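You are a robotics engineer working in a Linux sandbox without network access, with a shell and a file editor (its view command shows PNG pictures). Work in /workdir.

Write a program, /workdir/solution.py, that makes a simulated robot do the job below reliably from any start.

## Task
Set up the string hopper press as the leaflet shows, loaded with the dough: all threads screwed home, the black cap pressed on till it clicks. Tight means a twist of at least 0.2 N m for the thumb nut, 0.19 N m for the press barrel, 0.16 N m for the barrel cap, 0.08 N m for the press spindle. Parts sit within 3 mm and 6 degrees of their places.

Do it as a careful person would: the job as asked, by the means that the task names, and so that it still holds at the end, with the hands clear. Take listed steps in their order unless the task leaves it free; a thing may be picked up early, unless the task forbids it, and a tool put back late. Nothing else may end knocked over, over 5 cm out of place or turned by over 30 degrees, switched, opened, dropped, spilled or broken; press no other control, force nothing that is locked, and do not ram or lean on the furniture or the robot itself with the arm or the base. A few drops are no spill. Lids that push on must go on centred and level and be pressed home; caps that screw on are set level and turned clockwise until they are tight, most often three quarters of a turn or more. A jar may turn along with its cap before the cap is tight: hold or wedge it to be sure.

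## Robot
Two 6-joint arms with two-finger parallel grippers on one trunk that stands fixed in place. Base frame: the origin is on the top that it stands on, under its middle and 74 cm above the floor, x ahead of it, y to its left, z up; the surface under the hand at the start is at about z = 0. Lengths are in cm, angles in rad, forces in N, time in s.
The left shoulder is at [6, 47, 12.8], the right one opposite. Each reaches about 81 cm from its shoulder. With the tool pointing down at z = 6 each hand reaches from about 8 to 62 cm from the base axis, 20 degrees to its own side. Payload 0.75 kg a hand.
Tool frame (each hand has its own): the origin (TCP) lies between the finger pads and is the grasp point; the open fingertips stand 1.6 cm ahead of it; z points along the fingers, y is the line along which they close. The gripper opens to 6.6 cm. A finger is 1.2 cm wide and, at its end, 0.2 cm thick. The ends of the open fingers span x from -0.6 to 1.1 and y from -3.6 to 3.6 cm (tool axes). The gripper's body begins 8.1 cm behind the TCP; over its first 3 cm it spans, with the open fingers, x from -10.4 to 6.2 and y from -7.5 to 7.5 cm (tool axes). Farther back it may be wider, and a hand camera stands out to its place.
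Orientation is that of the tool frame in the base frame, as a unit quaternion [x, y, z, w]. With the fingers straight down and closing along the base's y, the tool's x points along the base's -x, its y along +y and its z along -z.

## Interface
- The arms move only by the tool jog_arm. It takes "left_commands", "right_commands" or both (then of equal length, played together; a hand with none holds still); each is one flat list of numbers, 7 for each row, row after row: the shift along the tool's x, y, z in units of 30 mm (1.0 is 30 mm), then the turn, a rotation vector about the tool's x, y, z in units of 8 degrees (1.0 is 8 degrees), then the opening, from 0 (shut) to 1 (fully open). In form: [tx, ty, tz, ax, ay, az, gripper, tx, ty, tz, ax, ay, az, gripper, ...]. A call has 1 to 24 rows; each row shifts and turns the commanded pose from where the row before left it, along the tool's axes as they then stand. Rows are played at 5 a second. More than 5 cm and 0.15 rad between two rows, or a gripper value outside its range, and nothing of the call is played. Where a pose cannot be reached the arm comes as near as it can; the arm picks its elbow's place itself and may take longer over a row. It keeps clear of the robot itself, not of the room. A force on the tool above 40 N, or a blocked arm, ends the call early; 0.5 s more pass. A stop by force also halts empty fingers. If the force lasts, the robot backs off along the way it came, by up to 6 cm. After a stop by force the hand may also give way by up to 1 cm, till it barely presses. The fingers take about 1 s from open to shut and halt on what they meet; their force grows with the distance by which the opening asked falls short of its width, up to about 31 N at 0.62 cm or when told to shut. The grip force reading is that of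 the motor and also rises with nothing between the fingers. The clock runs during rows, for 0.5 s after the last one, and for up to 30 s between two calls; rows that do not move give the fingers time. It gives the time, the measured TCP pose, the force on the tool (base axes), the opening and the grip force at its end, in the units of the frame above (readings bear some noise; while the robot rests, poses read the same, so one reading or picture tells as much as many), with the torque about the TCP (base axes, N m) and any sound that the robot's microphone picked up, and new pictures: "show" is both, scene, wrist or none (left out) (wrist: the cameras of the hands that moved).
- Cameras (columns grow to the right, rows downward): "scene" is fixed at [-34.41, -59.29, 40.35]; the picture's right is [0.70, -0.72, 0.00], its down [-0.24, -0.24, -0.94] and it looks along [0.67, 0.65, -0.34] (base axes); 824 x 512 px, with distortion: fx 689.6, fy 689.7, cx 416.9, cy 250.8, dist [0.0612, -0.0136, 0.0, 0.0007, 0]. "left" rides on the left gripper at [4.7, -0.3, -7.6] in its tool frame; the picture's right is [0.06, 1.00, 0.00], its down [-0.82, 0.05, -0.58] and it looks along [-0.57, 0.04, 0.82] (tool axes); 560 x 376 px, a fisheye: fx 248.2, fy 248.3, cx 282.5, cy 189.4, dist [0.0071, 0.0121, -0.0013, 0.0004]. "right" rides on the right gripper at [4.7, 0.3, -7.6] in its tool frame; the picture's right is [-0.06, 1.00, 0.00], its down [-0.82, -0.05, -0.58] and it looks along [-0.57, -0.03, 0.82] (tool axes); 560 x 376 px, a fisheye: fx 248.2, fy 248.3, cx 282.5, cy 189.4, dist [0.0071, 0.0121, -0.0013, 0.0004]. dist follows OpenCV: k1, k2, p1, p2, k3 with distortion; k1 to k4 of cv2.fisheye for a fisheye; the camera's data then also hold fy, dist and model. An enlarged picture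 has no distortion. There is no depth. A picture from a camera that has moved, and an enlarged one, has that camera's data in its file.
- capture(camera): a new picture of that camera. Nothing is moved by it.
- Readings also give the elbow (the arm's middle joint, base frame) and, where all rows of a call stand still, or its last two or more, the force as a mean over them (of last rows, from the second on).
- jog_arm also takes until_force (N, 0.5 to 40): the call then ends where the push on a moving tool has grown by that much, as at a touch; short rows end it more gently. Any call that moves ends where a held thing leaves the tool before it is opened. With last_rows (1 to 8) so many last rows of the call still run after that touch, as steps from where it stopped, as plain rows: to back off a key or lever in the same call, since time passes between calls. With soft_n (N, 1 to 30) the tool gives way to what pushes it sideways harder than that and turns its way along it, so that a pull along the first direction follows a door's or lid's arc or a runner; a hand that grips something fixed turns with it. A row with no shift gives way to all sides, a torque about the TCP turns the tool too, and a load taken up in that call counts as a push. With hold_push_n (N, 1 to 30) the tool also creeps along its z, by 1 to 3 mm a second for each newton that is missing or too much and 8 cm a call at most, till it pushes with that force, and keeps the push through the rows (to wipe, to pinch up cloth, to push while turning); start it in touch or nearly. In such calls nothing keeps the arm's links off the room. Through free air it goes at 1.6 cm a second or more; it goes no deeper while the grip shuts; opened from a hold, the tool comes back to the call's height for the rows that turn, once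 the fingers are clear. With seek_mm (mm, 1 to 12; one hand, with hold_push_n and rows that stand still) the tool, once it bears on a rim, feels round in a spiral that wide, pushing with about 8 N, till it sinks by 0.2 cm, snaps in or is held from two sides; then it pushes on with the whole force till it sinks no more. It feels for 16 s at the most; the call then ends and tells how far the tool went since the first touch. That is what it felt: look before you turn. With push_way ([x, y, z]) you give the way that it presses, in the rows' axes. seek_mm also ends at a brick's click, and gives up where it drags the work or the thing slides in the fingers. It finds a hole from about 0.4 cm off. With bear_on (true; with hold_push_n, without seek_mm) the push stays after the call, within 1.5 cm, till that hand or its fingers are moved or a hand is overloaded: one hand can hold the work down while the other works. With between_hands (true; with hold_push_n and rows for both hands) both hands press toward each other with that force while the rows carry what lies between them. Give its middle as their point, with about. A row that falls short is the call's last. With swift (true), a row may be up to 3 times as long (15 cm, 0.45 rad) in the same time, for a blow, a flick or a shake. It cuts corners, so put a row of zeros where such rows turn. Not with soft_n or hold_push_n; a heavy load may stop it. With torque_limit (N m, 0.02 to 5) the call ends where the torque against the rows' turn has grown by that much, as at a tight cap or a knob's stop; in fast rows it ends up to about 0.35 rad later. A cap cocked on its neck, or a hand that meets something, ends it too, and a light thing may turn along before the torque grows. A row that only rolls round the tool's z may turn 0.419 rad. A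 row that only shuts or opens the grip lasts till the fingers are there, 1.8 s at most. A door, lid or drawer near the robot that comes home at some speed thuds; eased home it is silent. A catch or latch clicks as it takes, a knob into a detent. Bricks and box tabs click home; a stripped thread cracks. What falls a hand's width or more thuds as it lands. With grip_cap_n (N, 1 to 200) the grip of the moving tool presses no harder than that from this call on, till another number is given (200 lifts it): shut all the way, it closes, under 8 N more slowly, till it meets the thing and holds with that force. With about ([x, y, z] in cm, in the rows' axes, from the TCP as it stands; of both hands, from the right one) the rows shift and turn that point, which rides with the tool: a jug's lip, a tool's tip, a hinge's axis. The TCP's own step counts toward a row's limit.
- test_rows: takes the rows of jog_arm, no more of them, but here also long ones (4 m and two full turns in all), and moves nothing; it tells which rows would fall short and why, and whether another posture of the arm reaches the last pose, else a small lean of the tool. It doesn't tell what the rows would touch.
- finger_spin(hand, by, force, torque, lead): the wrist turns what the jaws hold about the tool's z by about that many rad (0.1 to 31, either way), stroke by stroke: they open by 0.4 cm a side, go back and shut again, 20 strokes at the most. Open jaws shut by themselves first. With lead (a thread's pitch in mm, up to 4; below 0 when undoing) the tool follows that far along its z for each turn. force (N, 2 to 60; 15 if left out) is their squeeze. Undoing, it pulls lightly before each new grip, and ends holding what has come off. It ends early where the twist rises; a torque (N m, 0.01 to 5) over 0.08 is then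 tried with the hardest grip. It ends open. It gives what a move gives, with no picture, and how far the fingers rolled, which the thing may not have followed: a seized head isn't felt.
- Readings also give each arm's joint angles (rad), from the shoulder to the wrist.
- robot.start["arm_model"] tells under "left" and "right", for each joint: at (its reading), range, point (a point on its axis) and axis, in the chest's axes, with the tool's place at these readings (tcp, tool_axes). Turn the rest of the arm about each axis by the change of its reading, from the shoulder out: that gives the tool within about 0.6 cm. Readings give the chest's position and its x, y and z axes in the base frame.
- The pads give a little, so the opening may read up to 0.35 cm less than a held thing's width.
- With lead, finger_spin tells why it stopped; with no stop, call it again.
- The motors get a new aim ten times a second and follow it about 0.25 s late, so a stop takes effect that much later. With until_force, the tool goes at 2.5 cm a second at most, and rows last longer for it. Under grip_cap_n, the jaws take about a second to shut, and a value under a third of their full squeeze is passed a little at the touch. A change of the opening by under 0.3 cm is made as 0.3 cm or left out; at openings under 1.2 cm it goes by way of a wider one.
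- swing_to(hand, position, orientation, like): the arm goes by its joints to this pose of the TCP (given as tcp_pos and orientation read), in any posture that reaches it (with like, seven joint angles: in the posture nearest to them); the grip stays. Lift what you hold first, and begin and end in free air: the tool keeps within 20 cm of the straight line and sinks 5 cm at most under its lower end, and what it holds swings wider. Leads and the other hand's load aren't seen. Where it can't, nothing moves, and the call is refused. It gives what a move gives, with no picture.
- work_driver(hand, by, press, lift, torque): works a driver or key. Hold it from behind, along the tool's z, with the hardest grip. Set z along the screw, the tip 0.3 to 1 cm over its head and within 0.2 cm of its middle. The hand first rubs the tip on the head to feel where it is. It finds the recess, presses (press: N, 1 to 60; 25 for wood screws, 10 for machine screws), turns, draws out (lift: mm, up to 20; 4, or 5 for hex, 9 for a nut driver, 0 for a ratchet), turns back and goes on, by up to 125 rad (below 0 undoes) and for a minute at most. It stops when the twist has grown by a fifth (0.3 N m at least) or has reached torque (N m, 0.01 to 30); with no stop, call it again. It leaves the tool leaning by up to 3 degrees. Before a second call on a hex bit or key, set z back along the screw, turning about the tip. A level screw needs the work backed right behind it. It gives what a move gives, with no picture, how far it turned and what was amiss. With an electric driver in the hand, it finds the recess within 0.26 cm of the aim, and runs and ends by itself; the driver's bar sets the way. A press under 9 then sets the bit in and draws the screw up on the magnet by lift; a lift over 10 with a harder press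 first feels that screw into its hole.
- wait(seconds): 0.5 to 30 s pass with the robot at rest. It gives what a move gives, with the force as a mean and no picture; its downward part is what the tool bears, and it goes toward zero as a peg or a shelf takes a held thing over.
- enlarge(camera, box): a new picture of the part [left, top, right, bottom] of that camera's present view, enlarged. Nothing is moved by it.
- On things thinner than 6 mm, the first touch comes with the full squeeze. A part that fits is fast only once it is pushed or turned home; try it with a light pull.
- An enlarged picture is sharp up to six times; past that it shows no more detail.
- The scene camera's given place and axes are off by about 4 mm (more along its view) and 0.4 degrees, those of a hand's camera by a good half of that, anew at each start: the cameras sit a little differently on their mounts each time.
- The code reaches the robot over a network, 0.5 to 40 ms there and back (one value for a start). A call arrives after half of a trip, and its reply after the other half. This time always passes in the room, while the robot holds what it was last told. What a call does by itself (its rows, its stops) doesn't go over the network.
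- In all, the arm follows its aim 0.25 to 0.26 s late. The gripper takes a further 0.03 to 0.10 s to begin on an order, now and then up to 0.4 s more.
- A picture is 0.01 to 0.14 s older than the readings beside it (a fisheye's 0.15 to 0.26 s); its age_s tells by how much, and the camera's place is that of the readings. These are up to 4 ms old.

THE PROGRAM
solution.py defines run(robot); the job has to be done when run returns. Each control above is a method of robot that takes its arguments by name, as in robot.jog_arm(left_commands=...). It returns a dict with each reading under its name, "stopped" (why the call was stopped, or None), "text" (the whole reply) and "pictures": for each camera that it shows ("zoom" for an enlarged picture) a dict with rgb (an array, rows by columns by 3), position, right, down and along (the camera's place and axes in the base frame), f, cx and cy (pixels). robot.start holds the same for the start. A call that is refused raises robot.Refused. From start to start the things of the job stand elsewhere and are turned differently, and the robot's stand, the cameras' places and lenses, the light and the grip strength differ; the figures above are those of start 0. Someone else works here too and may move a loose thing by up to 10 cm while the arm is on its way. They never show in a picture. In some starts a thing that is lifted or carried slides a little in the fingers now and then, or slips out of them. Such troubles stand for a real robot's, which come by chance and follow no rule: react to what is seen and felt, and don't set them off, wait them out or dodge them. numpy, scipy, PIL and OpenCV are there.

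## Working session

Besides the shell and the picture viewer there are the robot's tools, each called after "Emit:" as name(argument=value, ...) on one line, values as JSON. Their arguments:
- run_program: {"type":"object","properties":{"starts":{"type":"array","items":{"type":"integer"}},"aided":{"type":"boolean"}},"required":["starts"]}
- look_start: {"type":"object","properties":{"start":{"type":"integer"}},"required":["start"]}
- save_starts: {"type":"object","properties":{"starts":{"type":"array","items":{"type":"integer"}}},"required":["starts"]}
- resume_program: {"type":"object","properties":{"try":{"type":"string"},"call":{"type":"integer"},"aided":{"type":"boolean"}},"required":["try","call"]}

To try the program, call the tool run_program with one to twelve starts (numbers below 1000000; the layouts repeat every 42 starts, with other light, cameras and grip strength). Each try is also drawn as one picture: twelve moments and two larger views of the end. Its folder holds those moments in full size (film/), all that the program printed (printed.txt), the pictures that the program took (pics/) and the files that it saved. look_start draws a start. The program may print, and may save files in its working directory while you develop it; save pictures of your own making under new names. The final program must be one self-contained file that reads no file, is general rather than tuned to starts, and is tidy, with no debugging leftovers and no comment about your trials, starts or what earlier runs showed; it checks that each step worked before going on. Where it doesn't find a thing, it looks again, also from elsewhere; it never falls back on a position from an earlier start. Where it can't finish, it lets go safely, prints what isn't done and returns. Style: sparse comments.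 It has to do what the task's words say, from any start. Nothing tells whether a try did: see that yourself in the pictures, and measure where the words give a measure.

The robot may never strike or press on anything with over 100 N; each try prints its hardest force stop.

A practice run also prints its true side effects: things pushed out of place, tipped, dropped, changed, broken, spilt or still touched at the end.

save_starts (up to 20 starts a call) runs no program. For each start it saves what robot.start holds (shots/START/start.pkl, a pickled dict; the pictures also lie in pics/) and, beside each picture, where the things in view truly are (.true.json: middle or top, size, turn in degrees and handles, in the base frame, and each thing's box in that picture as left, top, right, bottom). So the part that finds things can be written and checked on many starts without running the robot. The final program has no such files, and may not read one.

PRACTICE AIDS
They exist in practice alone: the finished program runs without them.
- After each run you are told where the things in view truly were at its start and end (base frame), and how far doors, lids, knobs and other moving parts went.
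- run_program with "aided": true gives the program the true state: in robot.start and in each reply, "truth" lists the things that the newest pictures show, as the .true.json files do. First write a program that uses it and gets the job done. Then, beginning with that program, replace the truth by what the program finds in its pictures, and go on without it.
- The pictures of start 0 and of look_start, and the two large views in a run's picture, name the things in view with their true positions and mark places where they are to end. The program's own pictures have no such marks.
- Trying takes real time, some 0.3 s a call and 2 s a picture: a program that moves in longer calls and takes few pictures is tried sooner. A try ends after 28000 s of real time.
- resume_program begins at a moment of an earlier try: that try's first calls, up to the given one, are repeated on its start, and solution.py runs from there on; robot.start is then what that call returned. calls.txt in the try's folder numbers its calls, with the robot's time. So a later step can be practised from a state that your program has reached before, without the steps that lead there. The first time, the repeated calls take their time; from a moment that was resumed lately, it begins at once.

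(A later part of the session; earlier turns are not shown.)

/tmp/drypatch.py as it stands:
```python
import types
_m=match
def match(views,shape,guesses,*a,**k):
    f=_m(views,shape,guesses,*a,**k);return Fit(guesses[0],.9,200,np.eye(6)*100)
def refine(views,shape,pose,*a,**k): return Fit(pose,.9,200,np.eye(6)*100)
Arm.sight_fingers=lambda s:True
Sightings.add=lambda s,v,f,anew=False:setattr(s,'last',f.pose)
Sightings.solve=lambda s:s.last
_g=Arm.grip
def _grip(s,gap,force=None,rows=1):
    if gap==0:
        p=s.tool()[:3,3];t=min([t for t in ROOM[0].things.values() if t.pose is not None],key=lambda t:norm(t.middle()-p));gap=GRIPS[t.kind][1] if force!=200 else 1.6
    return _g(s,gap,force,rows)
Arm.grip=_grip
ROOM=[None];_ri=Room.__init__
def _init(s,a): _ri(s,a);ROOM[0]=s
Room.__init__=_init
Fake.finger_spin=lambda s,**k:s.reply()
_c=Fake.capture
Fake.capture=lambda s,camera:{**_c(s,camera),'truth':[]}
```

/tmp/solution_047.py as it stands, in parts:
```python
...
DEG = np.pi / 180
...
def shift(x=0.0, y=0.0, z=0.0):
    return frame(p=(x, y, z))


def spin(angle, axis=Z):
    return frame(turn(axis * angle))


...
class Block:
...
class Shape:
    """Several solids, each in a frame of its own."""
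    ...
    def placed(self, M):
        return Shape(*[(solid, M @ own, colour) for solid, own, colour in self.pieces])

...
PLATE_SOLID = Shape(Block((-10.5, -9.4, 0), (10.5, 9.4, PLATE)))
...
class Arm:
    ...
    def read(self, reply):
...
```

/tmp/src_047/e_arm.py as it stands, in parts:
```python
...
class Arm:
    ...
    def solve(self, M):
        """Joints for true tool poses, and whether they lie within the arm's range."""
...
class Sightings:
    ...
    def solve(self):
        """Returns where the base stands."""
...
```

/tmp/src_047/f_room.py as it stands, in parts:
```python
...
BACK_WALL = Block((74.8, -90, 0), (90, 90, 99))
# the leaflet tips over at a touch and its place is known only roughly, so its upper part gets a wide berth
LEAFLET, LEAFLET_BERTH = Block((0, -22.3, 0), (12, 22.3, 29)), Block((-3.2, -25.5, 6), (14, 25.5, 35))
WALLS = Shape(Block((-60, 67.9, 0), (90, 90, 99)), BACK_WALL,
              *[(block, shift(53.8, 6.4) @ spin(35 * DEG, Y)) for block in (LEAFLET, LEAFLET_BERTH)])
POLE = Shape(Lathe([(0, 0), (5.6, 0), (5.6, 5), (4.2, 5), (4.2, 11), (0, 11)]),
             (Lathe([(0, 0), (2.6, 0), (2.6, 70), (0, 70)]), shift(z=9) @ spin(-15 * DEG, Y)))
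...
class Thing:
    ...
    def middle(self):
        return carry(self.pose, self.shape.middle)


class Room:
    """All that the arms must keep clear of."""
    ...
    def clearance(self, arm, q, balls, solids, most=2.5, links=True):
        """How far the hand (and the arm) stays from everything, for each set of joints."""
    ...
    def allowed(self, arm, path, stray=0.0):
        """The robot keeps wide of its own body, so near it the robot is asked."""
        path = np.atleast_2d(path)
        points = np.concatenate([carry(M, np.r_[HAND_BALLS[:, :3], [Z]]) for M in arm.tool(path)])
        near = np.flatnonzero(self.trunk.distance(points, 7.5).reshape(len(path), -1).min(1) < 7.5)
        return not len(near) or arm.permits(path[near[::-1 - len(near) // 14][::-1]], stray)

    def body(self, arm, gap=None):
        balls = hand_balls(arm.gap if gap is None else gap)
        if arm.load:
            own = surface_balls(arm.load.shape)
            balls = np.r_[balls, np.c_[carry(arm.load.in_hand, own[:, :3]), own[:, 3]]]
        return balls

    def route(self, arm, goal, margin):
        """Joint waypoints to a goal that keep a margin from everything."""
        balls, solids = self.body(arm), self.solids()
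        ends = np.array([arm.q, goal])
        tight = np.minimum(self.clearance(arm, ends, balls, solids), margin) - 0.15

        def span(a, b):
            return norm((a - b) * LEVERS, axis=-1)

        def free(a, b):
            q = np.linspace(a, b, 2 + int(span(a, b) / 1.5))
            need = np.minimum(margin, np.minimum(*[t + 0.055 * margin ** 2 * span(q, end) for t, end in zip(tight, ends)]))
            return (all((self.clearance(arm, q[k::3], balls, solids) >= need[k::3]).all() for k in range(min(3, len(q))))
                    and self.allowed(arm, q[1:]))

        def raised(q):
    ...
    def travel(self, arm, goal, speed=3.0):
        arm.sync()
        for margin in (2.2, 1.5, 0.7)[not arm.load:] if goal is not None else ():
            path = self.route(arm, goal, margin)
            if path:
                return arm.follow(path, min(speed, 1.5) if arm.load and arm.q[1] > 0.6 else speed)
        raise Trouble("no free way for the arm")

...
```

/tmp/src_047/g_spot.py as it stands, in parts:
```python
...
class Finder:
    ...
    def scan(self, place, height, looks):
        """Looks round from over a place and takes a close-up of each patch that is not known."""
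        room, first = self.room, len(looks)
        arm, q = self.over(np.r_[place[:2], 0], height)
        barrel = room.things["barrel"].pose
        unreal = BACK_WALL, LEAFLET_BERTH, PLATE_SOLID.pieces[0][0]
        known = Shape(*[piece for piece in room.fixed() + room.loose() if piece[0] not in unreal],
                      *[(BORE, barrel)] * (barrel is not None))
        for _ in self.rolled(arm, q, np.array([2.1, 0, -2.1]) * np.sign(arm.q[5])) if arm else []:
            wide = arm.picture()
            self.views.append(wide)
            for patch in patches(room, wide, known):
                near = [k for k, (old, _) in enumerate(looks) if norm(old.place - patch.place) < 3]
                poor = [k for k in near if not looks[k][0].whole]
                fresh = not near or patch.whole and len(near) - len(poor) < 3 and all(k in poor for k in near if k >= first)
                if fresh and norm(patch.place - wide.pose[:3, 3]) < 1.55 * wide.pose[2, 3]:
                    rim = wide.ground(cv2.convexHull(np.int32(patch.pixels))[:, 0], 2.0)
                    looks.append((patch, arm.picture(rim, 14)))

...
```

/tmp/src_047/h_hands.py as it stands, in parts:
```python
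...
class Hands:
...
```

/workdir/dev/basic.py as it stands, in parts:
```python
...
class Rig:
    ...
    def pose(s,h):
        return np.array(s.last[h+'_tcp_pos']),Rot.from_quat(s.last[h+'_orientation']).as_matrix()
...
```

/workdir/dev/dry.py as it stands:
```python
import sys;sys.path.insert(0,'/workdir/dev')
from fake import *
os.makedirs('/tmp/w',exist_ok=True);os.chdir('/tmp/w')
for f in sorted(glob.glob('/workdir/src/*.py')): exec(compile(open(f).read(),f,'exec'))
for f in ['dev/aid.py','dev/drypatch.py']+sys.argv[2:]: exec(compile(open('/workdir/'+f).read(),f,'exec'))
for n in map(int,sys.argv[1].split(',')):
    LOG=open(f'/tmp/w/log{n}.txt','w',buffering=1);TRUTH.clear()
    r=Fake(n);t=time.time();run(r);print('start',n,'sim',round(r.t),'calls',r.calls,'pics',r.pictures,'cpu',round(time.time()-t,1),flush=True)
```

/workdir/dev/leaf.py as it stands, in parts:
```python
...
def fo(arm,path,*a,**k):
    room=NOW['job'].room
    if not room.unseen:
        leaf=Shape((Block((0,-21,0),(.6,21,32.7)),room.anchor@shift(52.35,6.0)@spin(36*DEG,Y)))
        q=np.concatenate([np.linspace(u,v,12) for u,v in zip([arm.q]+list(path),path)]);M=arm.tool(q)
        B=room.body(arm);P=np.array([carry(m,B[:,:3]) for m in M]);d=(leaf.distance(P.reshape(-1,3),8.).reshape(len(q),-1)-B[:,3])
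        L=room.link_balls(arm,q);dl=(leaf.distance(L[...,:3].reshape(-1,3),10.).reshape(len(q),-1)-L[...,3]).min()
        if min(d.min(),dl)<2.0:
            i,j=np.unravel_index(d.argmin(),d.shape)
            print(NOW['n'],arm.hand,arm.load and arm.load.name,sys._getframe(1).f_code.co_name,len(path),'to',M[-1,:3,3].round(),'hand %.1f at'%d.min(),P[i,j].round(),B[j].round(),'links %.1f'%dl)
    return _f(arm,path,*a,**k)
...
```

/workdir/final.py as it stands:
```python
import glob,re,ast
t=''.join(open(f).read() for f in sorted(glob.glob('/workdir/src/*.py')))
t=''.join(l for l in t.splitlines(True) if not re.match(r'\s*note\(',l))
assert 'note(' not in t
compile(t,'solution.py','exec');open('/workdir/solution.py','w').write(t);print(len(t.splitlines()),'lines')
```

```bash
cd /workdir; nproc; grep -n "def costs" -A22 solution.py | cut -c1-170; grep -n "def plan" -A45 solution.py | cut -c1-170 | head -120; grep -n "def fetch" -A40 solution.py | cut -c1-170; grep -n "def relay" -A50 solution.py | cut -c1-170 | head -70; ls dev | tr '\n' ' '; cat build.py | head -30
```

```text
2
1886:    def costs(self, arm, poses, lift):
1887-        """Joints and strain for tool poses that also have to be reached from `lift` cm above."""
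1888-        q, reached = arm.solve(poses)
1889-        above = poses.copy()
1890-        above[..., 2, 3] += lift
1891-        high, also = arm.solve(above)
1892-        good = reached & also & (abs(high - q).max(-1) < 0.8) & (poses[..., 2, 2] < -0.4) & (abs(poses[..., 2, 1]) < 0.75)
1893-        return q, np.where(good, np.maximum(strain(q), strain(high)), np.inf)
1894-
1895-    def room_for(self, arm, pose, grip, solids, links=True, leaving=False):
1896-        """How clear the open hand stays on its way in to a pose."""
1897-        q, reached = arm.solve([pose @ shift(z=-back) for back in (3.5, 1.2, 0)])
1898-        if not reached.all():
1899-            return -1
1900-        space = self.room.clearance(arm, q, hand_balls(approach_gap(grip, leaving)), solids, 1.0, links).min()
1901-        if links and space > -0.6 and not (self.room.allowed(arm, q[:1], 0.7) and self.room.allowed(arm, q[1:], 0.7)):
1902-            return -1
1903-        return space
1904-
1905-    def room_to_take(self, arm, thing, grip, pose, grasp, solids):
1906-        own = self.room_for(arm, pose @ grasp, grip, thing.shape.placed(pose), False) + 0.3
1907-        return own if own < 0 else min(own, self.room_for(arm, pose @ grasp, grip, solids) + thing.leeway)
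1908-
1909:    def plan(self, thing, grip, pose, goal, leans, lift):
1910-        """The best arm and grasp for taking a thing that lies at a pose to its goal."""
1911-        frames, drawbacks = grasps(grip, leans)
1912-        goals, options = goal @ likenesses(thing.kind), []
1913-        for arm in self.room.arms:
1914-            taking = self.costs(arm, pose @ frames, 3.0)[1] + drawbacks
1915-            for k in np.flatnonzero(np.isfinite(taking)):
1916-                setting = self.costs(arm, goals @ frames[k], lift)[1]
1917-                if np.isfinite(setting).any():
1918-                    options.append((taking[k] + setting.min(), arm, frames[k], setting))
1919-        there, best = self.room.solids([thing]), None
1920-        for cost, arm, grasp, setting in sorted(options, key=lambda option: option[0]):
1921-            if best and cost > best[0]:
1922-                break
1923-            space = self.room_to_take(arm, thing, grip, pose, grasp, there)
1924-            for k in np.argsort(setting)[:12] if space > 0.05 else []:
1925-                if np.isfinite(setting[k]) and self.room_for(arm, goals[k] @ grasp, grip, there, True, True) > -0.1:
1926-                    cost += setting[k] - setting.min() + 4 * max(0.6 - space, 0)
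1927-                    if not best or cost < best[0]:
1928-                        best = cost, arm, grasp, goals[k]
1929-                    break
1930-        return best
1931-
1932-    def ease(self, arm, thing, grip, pose, lean, lift):
1933-        """The least cost of holding a thing at a pose with one lean of the hand."""
1934-        frames, drawbacks = grasps(grip, [lean])
1935-        costs, solids = self.costs(arm, pose @ frames, lift)[1] + drawbacks / 2, self.room.solids([thing])
1936-        for k in np.argsort(costs):
1937-            if np.isfinite(costs[k]) and self.room_to_take(arm, thing, grip, pose, frames[k], solids) > 0.05:
1938-                return costs[k]
1939-        return np.inf
1940-
1941-    def holds(self, arm, grip):
1942-        return abs(arm.gap - grip.width) < (0.6 if grip.kind == "dough" else 0.45) and arm.gap > 0.04 and not arm.slipped
1943-
1944-    def close(self, arm, thing):
1945-        grip, held = thing.grip, inverse(arm.tool()) @ thing.pose
1946-        arm.slipped = False
1947-        arm.grip(0, grip.force, 2)
1948-        if not self.holds(arm, grip):
1949-            thing.misses += 1
1950-            arm.grip(approach_gap(grip, True), rows=2)
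1951-            raise Trouble(f"the fingers missed the {thing.name}")
1952-        if thing.kind != "saucer":
1953-            held[1, 3] -= carry(held, (0, 0, grip.height))[1]
1954-        thing.lose()
--
2150:def planar(pose):
2151-    return np.array([[*pose[:2, 3], np.arctan2(pose[1, 0], pose[0, 0])]])
2152-
2153-
2154-def spots(states, points):
2155-    """Where points of the base lie for each state (x, y, yaw)."""
2156-    c, s = np.cos(states[..., 2:]), np.sin(states[..., 2:])
2157-    x, y = np.transpose(points)[:2]
2158-    return np.stack([states[..., :1] + c * x - s * y, states[..., 1:2] + s * x + c * y], -1)
2159-
2160-
2161-def dragged(states, posts, steps):
2162-    """How the base slides and turns when a post is moved by a step; also the line of the pull."""
2163-    lever = spots(states, [post[:2, 3] for post in POSTS])[np.arange(len(states)), posts] - states[:, :2]
2164-    lever = lever[:, ::-1] * (-1, 1)
2165-    swerve = (lever * steps).sum(1, keepdims=True) / (DRAG_SPREAD ** 2 + (lever ** 2).sum(1, keepdims=True))
2166-    return states + np.c_[steps - swerve * lever, swerve], steps - swerve * lever
2167-
2168-
2169-def awkwardness(room, states):
2170-    """How hard it is for the arms to work at the press."""
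2171-    points = spots(states, [M[:2, 3] for M in [AXIS] + POSTS])
2172-    left, right = (norm(points - arm.shoulder[:2], axis=-1) for arm in room.arms)
2173-    over = lambda reach, most: np.maximum(reach - most, 0)
2174-    return (2 * over(np.minimum(left[:, 0], right[:, 0]), 47.0) + 0.25 * over(right[:, 0], 48)
2175-            + 0.25 * over(left[:, 1:], 54).sum(1) + over(np.minimum(left, right), 54).sum(1)
2176-            + over(SWEEP_ROOM, norm(points - POLE_AT_HAND_HEIGHT, axis=-1)).sum(1))
2177-
2178-
2179-def floor_plan(room, things):
2180-    """A function that gives the distance from points on the table to the nearest obstacle."""
2181-    cells = np.ones((400, 400), np.uint8)
2182-    cell = lambda points: np.round((np.asarray(points)[..., :2] + (20, 50)) * 4).astype(np.int32)
2183-    outlines = [circle(5.6), carry(room.anchor, [(54, -16, 0), (54, 29, 0), (70, 29, 0), (70, -16, 0)])]
2184-    outlines += [carry(M, Shape(board).corners) for board, M in zip(BOARDS, room.boards)]
2185-    outlines += [carry(thing.pose, surface_balls(thing.shape)[:, :3]) for thing in things]
2186-    for points in outlines:
2187-        cv2.fillConvexPoly(cells, cv2.convexHull(cell(points)), 0)
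2188-    distance = cv2.distanceTransform(cells, cv2.DIST_L2, 5) / 4
2189-    return lambda points: distance[tuple(np.clip(cell(points), 0, 399).T[::-1])].T
2190-
2191-
2192:def plan_pulls(room, banned):
2193-    """Pulls (post, step) that slide the base to a good place; the first is unlike the banned ones."""
2194-    space = floor_plan(room, [thing for thing in room.things.values() if thing.seat is None and thing.pose is not None])
2195-    states = planar(room.base)
2196-    tight = min(space(spots(states, RIM)).min() - 0.25, 1.2)
2197-    posts, ways = np.repeat([0, 1], 24), np.tile(circle(1.5), (2, 1))
2198-    plans, spent = [[]], np.zeros(1)
2199-    best = awkwardness(room, states)[0], []
2200-    for _ in range(6):
2201-        parent, action = np.divmod(np.arange(len(states) * 48), 48)
2202-        now, cost, grown = states[parent], spent[parent] + 0.6, []
2203-        for length in range(1, 9):
2204-            now = dragged(now, posts[action], ways[action])[0]
2205-            gap = space(spots(now, RIM)).min(1)
2206-            cost = cost + 0.02 + 0.02 * length * np.maximum(2.6 - gap, 0) ** 2
2207-            for post, step in banned if plans == [[]] else []:
2208-                gap[(posts[action] == post) & (norm(ways[action] * length - step, axis=1) < 2.5)] = -1
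2209-            now, cost, parent, action = (a[gap > tight] for a in (now, cost, parent, action))
2210-            grown.append((now, cost, parent, action, np.full(len(now), length)))
2211-        now, cost, parent, action, length = (np.concatenate(column) for column in zip(*grown))
2212-        if not len(now):
2213-            break
2214-        total = cost + awkwardness(room, now)
2215-        order = np.argsort(total)
2216-        order = order[np.sort(np.unique(np.round(now[order] / (1.5, 1.5, 0.15)), axis=0, return_index=True)[1])][:120]
2217-        plans = [plans[parent[k]] + [(posts[action[k]], ways[action[k]] * length[k])] for k in order]
2218-        states, spent = now[order], cost[order]
2219-        if total[order[0]] < best[0]:
2220-            best = total[order[0]], plans[0]
2221-    return best[1]
2222-
2465:    def fetch(self, thing, step):
2466-        """Gets a part into the hand that can put it in its place."""
2467-        lift, leans = OVERHEAD.get(step.name, step.entry) + 2.0, LEANS_FOR.get(thing.kind, LEANS)
2468-        for _ in range(6):
2469-            self.finder.locate(thing)
2470-            goal, poses = self.room.base @ self.home(step), [thing.pose]
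2471-            if thing.rejections and norm(thing.middle() - carry(goal, thing.shape.middle)) > 3:
2472-                thing.rejections, thing.fallen, thing.last = 0, True, goal[:3, 3]
2473-                raise Trouble(f"the {thing.name} has come off the press")
2474-            if thing.kind == "dough":
2475-                poses.append(turned(thing.pose, np.pi * thing.pose[:3, 0], thing.shape.middle))
2476-                poses.sort(key=tilt)
2477-            for some in ([0], leans):
2478-                for thing.pose in poses:
2479-                    plan = self.hands.plan(thing, GRIPS[thing.kind], thing.pose, goal, some, lift)
2480-                    if plan:
2481-                        self.hands.take(plan[1], thing, GRIPS[thing.kind], plan[2])
2482-                        return plan[1]
2483-            thing.pose = poses[0]
2484-            if not self.relay(thing, goal, leans, lift):
2485-                self.make_room(thing)
2486-        raise Trouble(f"the {thing.name} could not be brought to the press")
2487-
2488-    def line_up(self, arm, step):
2489-        """Holds the load just over the mouth of its seat; returns its home on the base and in the room."""
2490-        room, eyes, hands, thing = self.room, self.eyes, self.hands, arm.load
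2491-        room.make_way(arm)
2492-        top, seat = OVERHEAD.get(step.name, step.entry), self.home(step)
2493-        seat = seat @ hands.placing(arm, room.base @ seat, top + 2.0, thing.kind in THREADS and in_line(thing))
2494-        mouth = seat @ shift(z=step.entry)
2495-        points = carry(room.base @ mouth, np.c_[circle(step.radius), np.zeros(24)])
2496-        room.travel(arm, eyes.outlook(arm, room.base @ seat @ shift(z=top + 2.0) @ inverse(thing.in_hand), points))
2497-        arm.rest()
2498-        eyes.station(arm)
2499-        goal = eyes.mate(arm, room.things.get(step.mate), mouth[:3, 3], max(step.radius + 1.5, 4.0)) @ seat
2500-        eyes.held_thing(arm)
2501-        room.travel(arm, arm.solve(moved(goal, (top + 1.5) * Z) @ inverse(thing.in_hand))[0], 1.5)
2502-        hands.lower(arm, goal, [top + 0.25], 0.05 if top == step.entry else 0.1)
2503-        return seat, goal
2504-
2505-    def insert(self, arm, step):
2422:    def relay(self, thing, goal=None, leans=(), lift=0.0):
2423-        """Moves a thing to a better place; tells whether any grip can take it."""
2424-        for grip in makeshifts(thing.kind):
2425-            plan = self.plan_relay(thing, grip, goal, leans, lift)
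2426-            if plan:
2427-                _, arm, grasp, spot = plan
2428-                self.hands.take(arm, thing, grip, grasp)
2429-                self.hands.set_down(arm, spot)
2430-                thing.stops.append(spot)
2431-                return True
2432-        return False
2433-
2434-    def make_room(self, thing):
2435-        """Moves the nearest neighbour of a thing that is hemmed in; with none to move, the fingers may brush past."""
2436-        gap = lambda other: other.solid().distance(carry(thing.pose, OUTLINES[thing.kind]), 9.0).min()
2437-        others = [other for other in self.room.things.values() if other is not thing and other.pose is not None and other.seat is None]
2438-        for other in sorted(others, key=gap):
2439-            if gap(other) < 4 and not other.shifted:
2440-                other.shifted = True
2441-                self.finder.locate(other)
2442-                if self.relay(other):
2443-                    return
2444-        thing.leeway = min(thing.leeway + 0.2, 0.6)
2445-
2446-    def put_aside(self, arm):
2447-        """Lays a badly held load down on a free spot."""
2448-        thing, solids = arm.load, self.room.solids()
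2449-        held = (arm.tool() @ thing.in_hand)[:3, :3]
2450-        for drop in (0, 0.5, 1.2):
2451-            for R in (swing(held[:, 2], Z) @ held, held, (FLIP @ thing.in_hand)[:3, :3]):
2452-                found = [self.free_spots(thing, about_z(a) @ R, 4.0) for a in np.arange(8) * np.pi / 4]
2453-                spots, space = (np.concatenate(column) for column in zip(*found))
2454-                spots[:, 2, 3] += drop
2455-                poses = spots @ inverse(thing.in_hand)
2456-                cost = self.hands.costs(arm, poses, 3.0)[1] - space + norm(poses[:, :3, 3] - arm.tool()[:3, 3], axis=1) / 15
2457-                for k in np.argsort(cost)[:40]:
2458-                    if np.isfinite(cost[k]) and self.hands.room_for(arm, poses[k], thing.grip, solids) > 0.05:
2459-                        return self.hands.set_down(arm, spots[k], False)
2460-        raise Trouble(f"there is no place to put the {thing.name} down")
2461-
2462-    def home(self, step):
2463-        return self.room.things["spindle"].seat @ step.home if step.mate == "spindle" else step.home
2464-
2465-    def fetch(self, thing, step):
2466-        """Gets a part into the hand that can put it in its place."""
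2467-        lift, leans = OVERHEAD.get(step.name, step.entry) + 2.0, LEANS_FOR.get(thing.kind, LEANS)
2468-        for _ in range(6):
2469-            self.finder.locate(thing)
2470-            goal, poses = self.room.base @ self.home(step), [thing.pose]
2471-            if thing.rejections and norm(thing.middle() - carry(goal, thing.shape.middle)) > 3:
2472-                thing.rejections, thing.fallen, thing.last = 0, True, goal[:3, 3]
__pycache__ aid.py aid_old.py all.sh armfit.py aside.py basic.py bias.py blk.py bundle.py calls.py cap.py carry.py cfg.py cfg2.py cls13.py corner.py d13.py data.py dbg.py dims.py drop.py dry.py drypatch.py exp_nut.py fake.py fing.py fingfit.py fits.py geo.py hue.py l-55.py l55.py leaf.py lib.py log.txt looks.py m_data.py m_mech.py m_nut.py m_probe.py m_self.py mech.py mont.py parts13.py pnp13.py r20.py self15.py selfc.py showp.py shuf.py sinks.py sub.py tight.py tmp.py wall.py watch.py why.py why15.py import glob,sys
def text(skip=()):
    return ''.join(open(f).read() for f in sorted(glob.glob('/workdir/src/*.py')) if not any(s in f for s in skip))
if __name__=='__main__':
    t=text()
    for extra in sys.argv[1:]: t+='\n\n'+open(extra).read()
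    open('/workdir/solution.py','w').write(t); compile(t,'solution.py','exec'); print(len(t.splitlines()),'lines')
```

```bash
cd /workdir; cat > dev/tk.py <<'E'
_tk=Hands.take
def tk(s,arm,thing,grip,grasp,*a):
    if thing.name=='barrel':
        q=arm.solve(thing.pose@grasp)[0];print('TAKE barrel',arm.hand,thing.middle().round(),'q',np.round(q,2))
    return _tk(s,arm,thing,grip,grasp,*a)
Hands.take=tk
E
cat > dev/noberth.py <<'E'
WALLS.pieces[:]=WALLS.pieces[:3]
E
(for n in 12 5 18 10; do (timeout 100 python dev/dry.py $n dev/tk.py 2>&1 | grep -E "TAKE|start|Not in|set up" | sed "s/^/berth $n: /") & (timeout 100 python dev/dry.py $n dev/tk.py dev/noberth.py 2>&1 | grep -E "TAKE|start|Not in|set up|Error" | sed "s/^/plain $n: /") & done; wait) | sort -s -k1,2
```

```text
berth 10: TAKE barrel right [ 45. -20.   4.] q [ 0.25  0.63  1.53  0.91  1.33 -2.48]
berth 10: start 10 sim 1053 calls 971 pics 189 cpu 36.9
berth 12: TAKE barrel right [ 41. -17.   4.] q [ 0.7   0.86  0.91  0.03  1.86 -2.51]
berth 12: TAKE barrel right [  8. -22.   3.] q [ 1.9   0.54  1.94 -0.51  1.69  2.52]
berth 12: start 12 sim 1208 calls 1411 pics 204 cpu 49.2
berth 18: TAKE barrel right [ 43. -22.   3.] q [0.49 0.65 1.28 0.2  1.5  0.57]
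berth 18: TAKE barrel right [ 48. -42.   3.] q [-0.21  0.87  1.24  0.77  1.86 -2.42]
berth 18: start 18 sim 1206 calls 1071 pics 201 cpu 43.0
berth 5: TAKE barrel right [ 50. -35.   3.] q [ 0.36  0.66  1.25 -0.21  1.51  2.54]
berth 5: TAKE barrel right [44. -6.  3.] q [ 1.11  0.86  1.08 -0.87  1.36  1.9 ]
berth 5: start 5 sim 1151 calls 1144 pics 193 cpu 41.2
plain 10: TAKE barrel right [ 45. -20.   4.] q [ 0.28  0.73  1.33  0.78  1.52 -2.17]
plain 10: start 10 sim 1051 calls 972 pics 189 cpu 36.9
plain 12: TAKE barrel right [ 41. -17.   4.] q [ 0.51  0.87  0.98  0.48  1.84 -2.81]
plain 12: start 12 sim 1171 calls 1364 pics 199 cpu 47.8
plain 18: TAKE barrel right [ 43. -22.   3.] q [ 0.36  0.87  1.05  0.54  1.85 -2.78]
plain 18: start 18 sim 1140 calls 1017 pics 196 cpu 41.3
plain 5: TAKE barrel right [ 50. -35.   3.] q [ 0.5   0.89  0.99 -0.56  1.86  2.75]
plain 5: start 5 sim 1104 calls 1098 pics 188 cpu 36.5
```

```bash
cd /workdir; cp -r src /tmp/src047; python - <<'E'
import re
s=open('src/f_room.py').read()
old=s[s.index('# the leaflet tips over'):s.index('POLE = Shape')]
new='''LEAFLET_PLACE = shift(53.8, 6.4) @ spin(35 * DEG, Y)
WALLS = Shape(Block((-60, 67.9, 0), (90, 90, 99)), BACK_WALL, (Block((0, -22.3, 0), (12, 22.3, 29)), LEAFLET_PLACE))
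# the leaflet tips over at a touch, so a travelling arm gives its upper part a wide berth where it can
LEAFLET_BERTH = Shape((Block((-3.2, -25.5, 6), (14, 25.5, 35)), LEAFLET_PLACE))
'''
s=s.replace(old,new)
s=s.replace('''    def route(self, arm, goal, margin):
        """Joint waypoints to a goal that keep a margin from everything."""
        balls, solids = self.body(arm), self.solids()
        ends = np.array([arm.q, goal])
        tight = np.minimum(self.clearance(arm, ends, balls, solids), margin) - 0.15
''','''    def route(self, arm, goal, margin, wary=False):
        """Joint waypoints to a goal that keep a margin from everything."""
        balls, ends = self.body(arm), np.array([arm.q, goal])
        hazards = [(solids, np.minimum(self.clearance(arm, ends, balls, solids), margin) - 0.15)
                   for solids in [LEAFLET_BERTH.placed(self.anchor)] * wary + [self.solids()]]
''')
s=s.replace('''            need = np.minimum(margin, np.minimum(*[t + 0.055 * margin ** 2 * span(q, end) for t, end in zip(tight, ends)]))
            return (all((self.clearance(arm, q[k::3], balls, solids) >= need[k::3]).all() for k in range(min(3, len(q))))
                    and self.allowed(arm, q[1:]))
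''','''            for solids, tight in hazards:
                need = np.minimum(margin, np.minimum(*[t + 0.055 * margin ** 2 * span(q, end) for t, end in zip(tight, ends)]))
                if not all((self.clearance(arm, q[k::3], balls, solids) >= need[k::3]).all() for k in range(min(3, len(q)))):
                    return False
            return self.allowed(arm, q[1:])
''')
s=s.replace('''        for margin in (2.2, 1.5, 0.7)[not arm.load:] if goal is not None else ():
            path = self.route(arm, goal, margin)
''','''        cares = [(2.2, True), (1.5, True), (2.2, False)] if arm.load else []
        for margin, wary in cares + [(1.5, False), (0.7, False)] if goal is not None else ():
            path = self.route(arm, goal, margin, wary)
''')
open('src/f_room.py','w').write(s)
g=open('src/g_spot.py').read()
print(re.findall(r'.*unreal.*\n.*\n',g))
E
grep -n "route(" src/*.py dev/aid.py dev/drypatch.py | cut -c1-150; diff /tmp/solution_045.py /tmp/solution_047.py | tail -6
python - <<'E'
g=open('/workdir/src/g_spot.py').read()
g=g.replace('''        unreal = BACK_WALL, LEAFLET_BERTH, PLATE_SOLID.pieces[0][0]
''','').replace('not in unreal]','not in (BACK_WALL, PLATE_SOLID.pieces[0][0])]')
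open('/workdir/src/g_spot.py','w').write(g)
E
cat > dev/nowary.py <<'E'
_r=Room.route
Room.route=lambda s,arm,goal,margin,wary=False:_r(s,arm,goal,margin)
E
(timeout 120 python dev/dry.py 41 dev/leaf.py > /tmp/B.txt 2>&1 & timeout 120 python dev/dry.py 41 dev/leaf.py dev/nowary.py > /tmp/A.txt 2>&1; wait); echo ROUTE-BERTH; cut -c1-200 /tmp/B.txt | tail -25; echo PLAIN; cut -c1-200 /tmp/A.txt | tail -25
```

```text
['        unreal = BACK_WALL, LEAFLET_BERTH, PLATE_SOLID.pieces[0][0]\n        known = Shape(*[piece for piece in room.fixed() + room.loose() if piece[0] not in unreal],\n']
src/f_room.py:164:    def route(self, arm, goal, margin, wary=False):
src/f_room.py:210:            path = self.route(arm, goal, margin, wary)
>               *[(block, shift(53.8, 6.4) @ spin(35 * DEG, Y)) for block in (LEAFLET, LEAFLET_BERTH)])
1695c1697,1698
<         known = Shape(*[piece for piece in room.fixed() + room.loose() if piece[0] not in (BACK_WALL, PLATE_SOLID.pieces[0][0])],
---
>         unreal = BACK_WALL, LEAFLET_BERTH, PLATE_SOLID.pieces[0][0]
>         known = Shape(*[piece for piece in room.fixed() + room.loose() if piece[0] not in unreal],
ROUTE-BERTH
barrel cam [ 56.53 -27.22   6.96] [-0.94  0.2  -0.26] tool z [-0.6   0.27 -0.75]
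start 41 sim 1158 calls 1162 pics 195 cpu 12.6
PLAIN
barrel cam [ 56.53 -27.22   6.96] [-0.94  0.2  -0.26] tool z [-0.6   0.27 -0.75]
start 41 sim 1157 calls 1162 pics 195 cpu 11.9
```

```bash
cd /workdir; cat dev/carry.py; tail -n 25 runs/047_start12/solution.py | cut -c1-160; grep -n "^CAP\|^SKIP\|^[A-Z]*=" runs/047_start12/solution.py | head; ls -ld --time-style=full-iso runs/047_start* runs/046_start461 dev/carry.py /tmp/solution_047.py| cut -c30-; sed -i 's/min(d.min(),dl)<2.0/min(d.min(),dl)<5.0 and arm.load/' dev/leaf.py;  (timeout 120 python dev/dry.py 41 dev/leaf.py > /tmp/B.txt 2>&1 & timeout 120 python dev/dry.py 41 dev/leaf.py dev/nowary.py > /tmp/A.txt 2>&1; wait); echo ROUTE-BERTH; cut -c1-200 /tmp/B.txt | tail -12; echo PLAIN; cut -c1-200 /tmp/A.txt | tail -12
```

```text
import json
LEANS_FOR['barrel']=(-55,)
def camq(arm,n):
    j=json.load(open(f'/workdir/runs/046_start461/pics/{n}.json'));return frame(np.array([j['right'],j['down'],j['along']]).T,j['position'])
_lu=Job.line_up
def lu(s,arm,step):
    if step.name!='barrel': return _lu(s,arm,step)
    room=s.room;room.make_way(arm);room.set_base(shift(20.8,-3.1)@spin(-129*DEG))
    C=camq(arm,'1289_right');U,_,V=np.linalg.svd(C[:3,:3]);C[:3,:3]=U@V
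    goal=arm.solve(C@inverse(arm.mount))[0];print('from',arm.q,'to',goal)
    for dx,dy in ((0,0),(1,0),(0,1),(0,2)):
        A=room.anchor;room.anchor=shift(dx,dy)@A
        for margin in (2.2,1.5,.7):
            path=room.route(arm,goal,margin)
            if path: break
        room.anchor=A
        if not path: print('none');continue
        leaf=Shape((Block((0,-21,0),(.6,21,32.7)),room.anchor@shift(52.35,6.0)@spin(36*DEG,Y)))
        q=np.concatenate([np.linspace(u,v,40) for u,v in zip([arm.q]+list(path),path)]);M=arm.tool(q)
        B=room.body(arm);P=np.array([carry(m,B[:,:3]) for m in M]);d=(leaf.distance(P.reshape(-1,3),8.).reshape(len(q),-1)-B[:,3])
        L=room.link_balls(arm,q);dl=(leaf.distance(L[...,:3].reshape(-1,3),10.).reshape(len(q),-1)-L[...,3]).min()
        i,j=np.unravel_index(d.argmin(),d.shape)
        print((dx,dy),'margin',margin,'legs',len(path),'hand %.1f at'%d.min(),i,P[i,j].round(),B[j].round(),'links %.1f'%dl,d.min(1)[::6].round(1))
    raise Cap()
Job.line_up=lu
def save(job,tag): _save(job,tag);pickle.dump(CALLS,open('calls.pkl','wb'))
_holds=Hands.holds
def _hl(s,arm,grip):
    ok=_holds(s,arm,grip)
    if not ok and DUMP:
        cv2.imwrite('fit_%04d.jpg'%(NOW['n']+1),arm.picture(around(arm.tool()[:3,3],4)).rgb[...,::-1]);log('not held: gap',arm.gap)
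    return ok
Hands.holds=_hl
_note0=note
def note(what,arm,*a):
    if what=='tighten' and DUMP and TRUTH:
        arm.picture();t=min(TRUTH[arm.load.kind],key=lambda t:norm(arm.tool()[:3,3]-t['centre']));a+=(t['yaw'],TRUTH['base'][0]['yaw'])
    _note0(what,arm,*a)


CAP=750;SKIP=[s.name for s in STEPS[:[s.name for s in STEPS].index('barrel')]]
_st=Eyes.station
def _st2(s,arm,*a,**k):
    if arm.load and arm.load.name=='barrel': arm.call('capture',camera='scene');print('barrel carried to the press');raise Cap()
    return _st(s,arm,*a,**k)
Eyes.station=_st2
_nt=note
def note(what,arm,*a):
    if what=='relay': print('relay',a[2],a[0].round())
    _nt(what,arm,*a)
2743:KINDS={"steel saucer":"saucer","press bridge":"bridge","steel disc":"steel disc","star disc":"star disc","ribbon disc":"ribbon disc","noodle disc":"noodle disc",
2745:LOG=open('log.txt','w',buffering=1);np.set_printoptions(precision=2,suppress=True,linewidth=250)
2746:NOW=dict(t=0,n=0,job=None);TRUTH={};DUMP=True
2814:CAP=2700;RESUME=None;UNTIL=None;SKIP=()
2837:CALLS=[]
2860:CAP=750;SKIP=[s.name for s in STEPS[:[s.name for s in STEPS].index('barrel')]]
41 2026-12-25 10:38:49.892309189 +0000 /tmp/solution_047.py
51 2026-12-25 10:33:09.327128788 +0000 dev/carry.py
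96 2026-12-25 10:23:26.475293654 +0000 runs/046_start461
96 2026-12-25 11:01:30.371377128 +0000 runs/047_start12
96 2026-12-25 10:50:58.391354030 +0000 runs/047_start18
96 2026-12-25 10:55:03.099362974 +0000 runs/047_start430
96 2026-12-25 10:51:43.555355681 +0000 runs/047_start457
96 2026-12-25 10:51:37.927355475 +0000 runs/047_start461
96 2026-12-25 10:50:50.411353738 +0000 runs/047_start5
ROUTE-BERTH
1103 right wheel travel 4 to [12. -5. 29.] hand 4.4 at [ 35. -22.  27.] [  0.   0. -20.   4.] links 5.0
1108 right wheel travel 3 to [17. -2. 28.] hand 4.4 at [12. -5. 49.] [  0.   0. -20.   4.] links 5.0
1109 right wheel line 1 to [17. -2. 27.] hand 4.4 at [17. -1. 48.] [  0.   0. -20.   4.] links 5.0
1111 right wheel line 1 to [17. -2. 26.] hand 4.4 at [17. -1. 47.] [  0.   0. -20.   4.] links 5.0
1114 right wheel dip 1 to [17. -1. 25.] hand 4.4 at [17. -2. 46.] [  0.   0. -20.   4.] links 5.0
1115 right wheel sink 1 to [17. -2. 24.] hand 4.4 at [17. -1. 45.] [  0.   0. -20.   4.] links 5.0
1139 right black cap line 3 to [ 38. -34.   6.] hand 4.4 at [ 38. -34.  23.] [  0.   0. -20.   4.] links 5.0
1142 right black cap travel 4 to [16. -3. 28.] hand 4.4 at [ 38. -34.  26.] [  0.   0. -20.   4.] links 5.0
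1148 right black cap travel 3 to [17. -2. 28.] hand 4.4 at [16. -3. 49.] [  0.   0. -20.   4.] links 5.0
1149 right black cap line 1 to [17. -2. 26.] hand 4.4 at [17. -2. 48.] [  0.   0. -20.   4.] links 5.0
1153 right black cap dip 1 to [18. -2. 26.] hand 4.4 at [17. -2. 47.] [  0.   0. -20.   4.] links 5.0
start 41 sim 1158 calls 1162 pics 195 cpu 12.6
PLAIN
1103 right wheel travel 4 to [12. -5. 29.] hand 4.4 at [ 35. -22.  27.] [  0.   0. -20.   4.] links 5.0
1108 right wheel travel 3 to [17. -2. 28.] hand 4.4 at [12. -5. 49.] [  0.   0. -20.   4.] links 5.0
1109 right wheel line 1 to [17. -2. 27.] hand 4.4 at [17. -1. 48.] [  0.   0. -20.   4.] links 5.0
1111 right wheel line 1 to [17. -2. 26.] hand 4.4 at [17. -1. 47.] [  0.   0. -20.   4.] links 5.0
1114 right wheel dip 1 to [17. -1. 25.] hand 4.4 at [17. -2. 46.] [  0.   0. -20.   4.] links 5.0
1115 right wheel sink 1 to [17. -2. 24.] hand 4.4 at [17. -1. 45.] [  0.   0. -20.   4.] links 5.0
1139 right black cap line 3 to [ 38. -34.   6.] hand 4.4 at [ 38. -34.  23.] [  0.   0. -20.   4.] links 5.0
1142 right black cap travel 4 to [16. -3. 28.] hand 4.4 at [ 38. -34.  26.] [  0.   0. -20.   4.] links 5.0
1148 right black cap travel 3 to [17. -2. 28.] hand 4.4 at [16. -3. 49.] [  0.   0. -20.   4.] links 5.0
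1149 right black cap line 1 to [17. -2. 26.] hand 4.4 at [17. -2. 48.] [  0.   0. -20.   4.] links 5.0
1153 right black cap dip 1 to [18. -2. 26.] hand 4.4 at [17. -2. 47.] [  0.   0. -20.   4.] links 5.0
start 41 sim 1157 calls 1162 pics 195 cpu 11.6
```

```bash
cd /workdir; sed -e 's/for margin in (2.2,1.5,.7):/for margin,wary in ((2.2,True),(1.5,True),(2.2,False),(1.5,False),(.7,False)):/' -e 's/room.route(arm,goal,margin)/room.route(arm,goal,margin,wary)/' -e "s/'margin',margin/'margin',margin,wary/" dev/carry.py > dev/carry2.py; sed -i 's/min(d.min(),dl)<5.0 and arm.load/min(d.min(),dl)<2.0/' dev/leaf.py; (timeout 60 python dev/dry.py 41 dev/leaf.py dev/carry2.py > /tmp/B.txt 2>&1 & timeout 60 python dev/dry.py 41 dev/leaf.py dev/carry2.py dev/nowary.py > /tmp/A.txt 2>&1; wait); echo ROUTE-BERTH; grep -E "margin|none|from|cam" /tmp/B.txt | cut -c1-260; echo PLAIN;  grep -E "margin|none|from|cam" /tmp/A.txt | cut -c1-260; tail -n 11 runs/047_start12/solution.py > dev/part.py; head -3 dev/part.py
```

```text
ROUTE-BERTH
barrel cam [ 49.63 -27.41  12.4 ] [-0.04  0.23 -0.97] tool z [-0.6   0.27 -0.75]
from [0.29 0.93 0.78 0.48 1.97 0.37] to [ 0.9   0.62  1.03  0.81  1.94 -1.93]
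(0, 0) margin 2.2 False legs 3 hand 2.0 at 43 [ 62. -22.  19.] [-10.   1. -12.   2.] links 5.0 [4.  4.4 4.4 4.4 4.4 4.4 4.4 2.6 4.4 4.4 4.4 4.4 4.4 4.4 4.4 4.4 4.4 4.4 4.4 4.4]
(1, 0) margin 2.2 False legs 3 hand 2.0 at 43 [ 62. -22.  19.] [-10.   1. -12.   2.] links 5.0 [4.  4.4 4.4 4.4 4.4 4.4 4.4 2.6 4.4 4.4 4.4 4.4 4.4 4.4 4.4 4.4 4.4 4.4 4.4 4.4]
(0, 1) margin 1.5 True legs 3 hand 4.0 at 0 [ 56. -22.  15.] [ -1.   6. -10.   2.] links 5.0 [4.  4.4 4.4 4.4 4.4 4.4 4.4 4.4 4.4 4.4 4.4 4.4 4.4 4.4 4.4 4.4 4.4 4.4 4.4 4.4]
(0, 2) margin 2.2 True legs 3 hand 4.0 at 0 [ 56. -22.  15.] [ -1.   6. -10.   2.] links 5.0 [4.  4.4 4.4 4.4 4.4 4.4 4.4 4.4 4.4 4.4 4.4 4.4 4.4 4.4 4.4 4.4 4.4 4.4 4.4 4.4]
PLAIN
barrel cam [ 49.63 -27.41  12.4 ] [-0.04  0.23 -0.97] tool z [-0.6   0.27 -0.75]
from [0.29 0.93 0.78 0.48 1.97 0.37] to [ 0.9   0.62  1.03  0.81  1.94 -1.93]
(0, 0) margin 2.2 True legs 3 hand 2.0 at 43 [ 62. -22.  19.] [-10.   1. -12.   2.] links 5.0 [4.  4.4 4.4 4.4 4.4 4.4 4.4 2.6 4.4 4.4 4.4 4.4 4.4 4.4 4.4 4.4 4.4 4.4 4.4 4.4]
(1, 0) margin 2.2 True legs 3 hand 2.0 at 43 [ 62. -22.  19.] [-10.   1. -12.   2.] links 5.0 [4.  4.4 4.4 4.4 4.4 4.4 4.4 2.6 4.4 4.4 4.4 4.4 4.4 4.4 4.4 4.4 4.4 4.4 4.4 4.4]
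(0, 1) margin 2.2 True legs 3 hand 2.0 at 43 [ 62. -22.  19.] [-10.   1. -12.   2.] links 5.0 [4.  4.4 4.4 4.4 4.4 4.4 4.4 2.6 4.4 4.4 4.4 4.4 4.4 4.4 4.4 4.4 4.4 4.4 4.4 4.4]
(0, 2) margin 2.2 True legs 3 hand 2.0 at 43 [ 62. -22.  19.] [-10.   1. -12.   2.] links 5.0 [4.  4.4 4.4 4.4 4.4 4.4 4.4 2.6 4.4 4.4 4.4 4.4 4.4 4.4 4.4 4.4 4.4 4.4 4.4 4.4]

CAP=750;SKIP=[s.name for s in STEPS[:[s.name for s in STEPS].index('barrel')]]
_st=Eyes.station
```

```bash
cd /workdir; python - <<'E'
s=open('src/f_room.py').read()
s=s.replace('''        hazards = [(solids, np.minimum(self.clearance(arm, ends, balls, solids), margin) - 0.15)
                   for solids in [LEAFLET_BERTH.placed(self.anchor)] * wary + [self.solids()]]
''','''        hazards = [(solids, gap, np.minimum(self.clearance(arm, ends, balls, solids), gap) - 0.15)
                   for solids, gap in [(LEAFLET_BERTH.placed(self.anchor), 0.7)] * wary + [(self.solids(), margin)]]
''')
s=s.replace('''            for solids, tight in hazards:
                need = np.minimum(margin, np.minimum(*[t + 0.055 * margin ** 2 * span(q, end) for t, end in zip(tight, ends)]))
''','''            for solids, gap, tight in hazards:
                need = np.minimum(gap, np.minimum(*[t + 0.055 * gap ** 2 * span(q, end) for t, end in zip(tight, ends)]))
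''')
open('src/f_room.py','w').write(s)
E
sed -i 's/((0,0),(1,0),(0,1),(0,2))/((0,0),(1,0),(0,1),(0,2),(-1,0),(0,-1),(-1,-1),(1,-1))/' dev/carry2.py; timeout 60 python dev/dry.py 41 dev/leaf.py dev/carry2.py > /tmp/B.txt 2>&1;  grep -E "margin|none|from|cam" /tmp/B.txt | cut -c1-260
```

```text
barrel cam [ 49.63 -27.41  12.4 ] [-0.04  0.23 -0.97] tool z [-0.6   0.27 -0.75]
from [0.29 0.93 0.78 0.48 1.97 0.37] to [ 0.9   0.62  1.03  0.81  1.94 -1.93]
(0, 0) margin 2.2 True legs 3 hand 4.0 at 0 [ 56. -22.  15.] [ -1.   6. -10.   2.] links 5.0 [4.  4.4 4.4 4.4 4.4 4.4 4.4 4.4 4.4 4.4 4.4 4.4 4.4 4.4 4.4 4.4 4.4 4.4 4.4 4.4]
(1, 0) margin 2.2 True legs 3 hand 4.0 at 0 [ 56. -22.  15.] [ -1.   6. -10.   2.] links 5.0 [4.  4.4 4.4 4.4 4.4 4.4 4.4 4.4 4.4 4.4 4.4 4.4 4.4 4.4 4.4 4.4 4.4 4.4 4.4 4.4]
(0, 1) margin 2.2 True legs 3 hand 4.0 at 0 [ 56. -22.  15.] [ -1.   6. -10.   2.] links 5.0 [4.  4.4 4.4 4.4 4.4 4.4 4.4 4.4 4.4 4.4 4.4 4.4 4.4 4.4 4.4 4.4 4.4 4.4 4.4 4.4]
(0, 2) margin 2.2 True legs 3 hand 4.0 at 0 [ 56. -22.  15.] [ -1.   6. -10.   2.] links 5.0 [4.  4.4 4.4 4.4 4.4 4.4 4.4 4.4 4.4 4.4 4.4 4.4 4.4 4.4 4.4 4.4 4.4 4.4 4.4 4.4]
(-1, 0) margin 2.2 True legs 3 hand 4.0 at 0 [ 56. -22.  15.] [ -1.   6. -10.   2.] links 5.0 [4.  4.4 4.4 4.4 4.4 4.4 4.4 4.4 4.4 4.4 4.4 4.4 4.4 4.4 4.4 4.4 4.4 4.4 4.4 4.4]
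(0, -1) margin 2.2 True legs 3 hand 4.0 at 0 [ 56. -22.  15.] [ -1.   6. -10.   2.] links 5.0 [4.  4.4 4.4 4.4 4.4 4.4 4.4 4.4 4.4 4.4 4.4 4.4 4.4 4.4 4.4 4.4 4.4 4.4 4.4 4.4]
(-1, -1) margin 2.2 True legs 3 hand 4.0 at 0 [ 56. -22.  15.] [ -1.   6. -10.   2.] links 5.0 [4.  4.4 4.4 4.4 4.4 4.4 4.4 4.4 4.4 4.4 4.4 4.4 4.4 4.4 4.4 4.4 4.4 4.4 4.4 4.4]
(1, -1) margin 2.2 True legs 3 hand 4.0 at 0 [ 56. -22.  15.] [ -1.   6. -10.   2.] links 5.0 [4.  4.4 4.4 4.4 4.4 4.4 4.4 4.4 4.4 4.4 4.4 4.4 4.4 4.4 4.4 4.4 4.4 4.4 4.4 4.4]
```

```bash
cd /workdir; python final.py; cp solution.py /tmp/solution_048.py; diff /tmp/solution_045.py /tmp/solution_048.py; sed -i 's/CAP=750/CAP=400/' dev/part.py; python build.py dev/aid.py dev/part.py; diff <(sed -n '/^KINDS=/,$p' solution.py) <(sed -n '/^KINDS=/,$p' runs/047_start12/solution.py) | head; (nohup nice -n 15 python dev/dry.py $(seq -s, 0 41) > /tmp/dry048.txt 2>&1 &)
```

```text
2712 lines
1025,1026c1025,1028
< WALLS = Shape(Block((-60, 67.9, 0), (90, 90, 99)), BACK_WALL,
<               (Block((0, -22.3, 0), (12, 22.3, 29)), shift(53.8, 6.4) @ spin(35 * DEG, Y)))
---
> LEAFLET_PLACE = shift(53.8, 6.4) @ spin(35 * DEG, Y)
> WALLS = Shape(Block((-60, 67.9, 0), (90, 90, 99)), BACK_WALL, (Block((0, -22.3, 0), (12, 22.3, 29)), LEAFLET_PLACE))
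> # the leaflet tips over at a touch, so a travelling arm gives its upper part a wide berth where it can
> LEAFLET_BERTH = Shape((Block((-3.2, -25.5, 6), (14, 25.5, 35)), LEAFLET_PLACE))
1148c1150
<     def route(self, arm, goal, margin):
---
>     def route(self, arm, goal, margin, wary=False):
1150,1152c1152,1154
<         balls, solids = self.body(arm), self.solids()
<         ends = np.array([arm.q, goal])
<         tight = np.minimum(self.clearance(arm, ends, balls, solids), margin) - 0.15
---
>         balls, ends = self.body(arm), np.array([arm.q, goal])
>         hazards = [(solids, gap, np.minimum(self.clearance(arm, ends, balls, solids), gap) - 0.15)
>                    for solids, gap in [(LEAFLET_BERTH.placed(self.anchor), 0.7)] * wary + [(self.solids(), margin)]]
1159,1161c1161,1165
<             need = np.minimum(margin, np.minimum(*[t + 0.055 * margin ** 2 * span(q, end) for t, end in zip(tight, ends)]))
<             return (all((self.clearance(arm, q[k::3], balls, solids) >= need[k::3]).all() for k in range(min(3, len(q))))
<                     and self.allowed(arm, q[1:]))
---
>             for solids, gap, tight in hazards:
>                 need = np.minimum(gap, np.minimum(*[t + 0.055 * gap ** 2 * span(q, end) for t, end in zip(tight, ends)]))
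>                 if not all((self.clearance(arm, q[k::3], balls, solids) >= need[k::3]).all() for k in range(min(3, len(q)))):
>                     return False
>             return self.allowed(arm, q[1:])
1190,1191c1194,1196
<         for margin in (2.2, 1.5, 0.7)[not arm.load:] if goal is not None else ():
<             path = self.route(arm, goal, margin)
---
>         cares = [(2.2, True), (1.5, True), (2.2, False)] if arm.load else []
>         for margin, wary in cares + [(1.5, False), (0.7, False)] if goal is not None else ():
>             path = self.route(arm, goal, margin, wary)
2872 lines
118,119c118
< 
< CAP=400;SKIP=[s.name for s in STEPS[:[s.name for s in STEPS].index('barrel')]]
---
> CAP=750;SKIP=[s.name for s in STEPS[:[s.name for s in STEPS].index('barrel')]]
```

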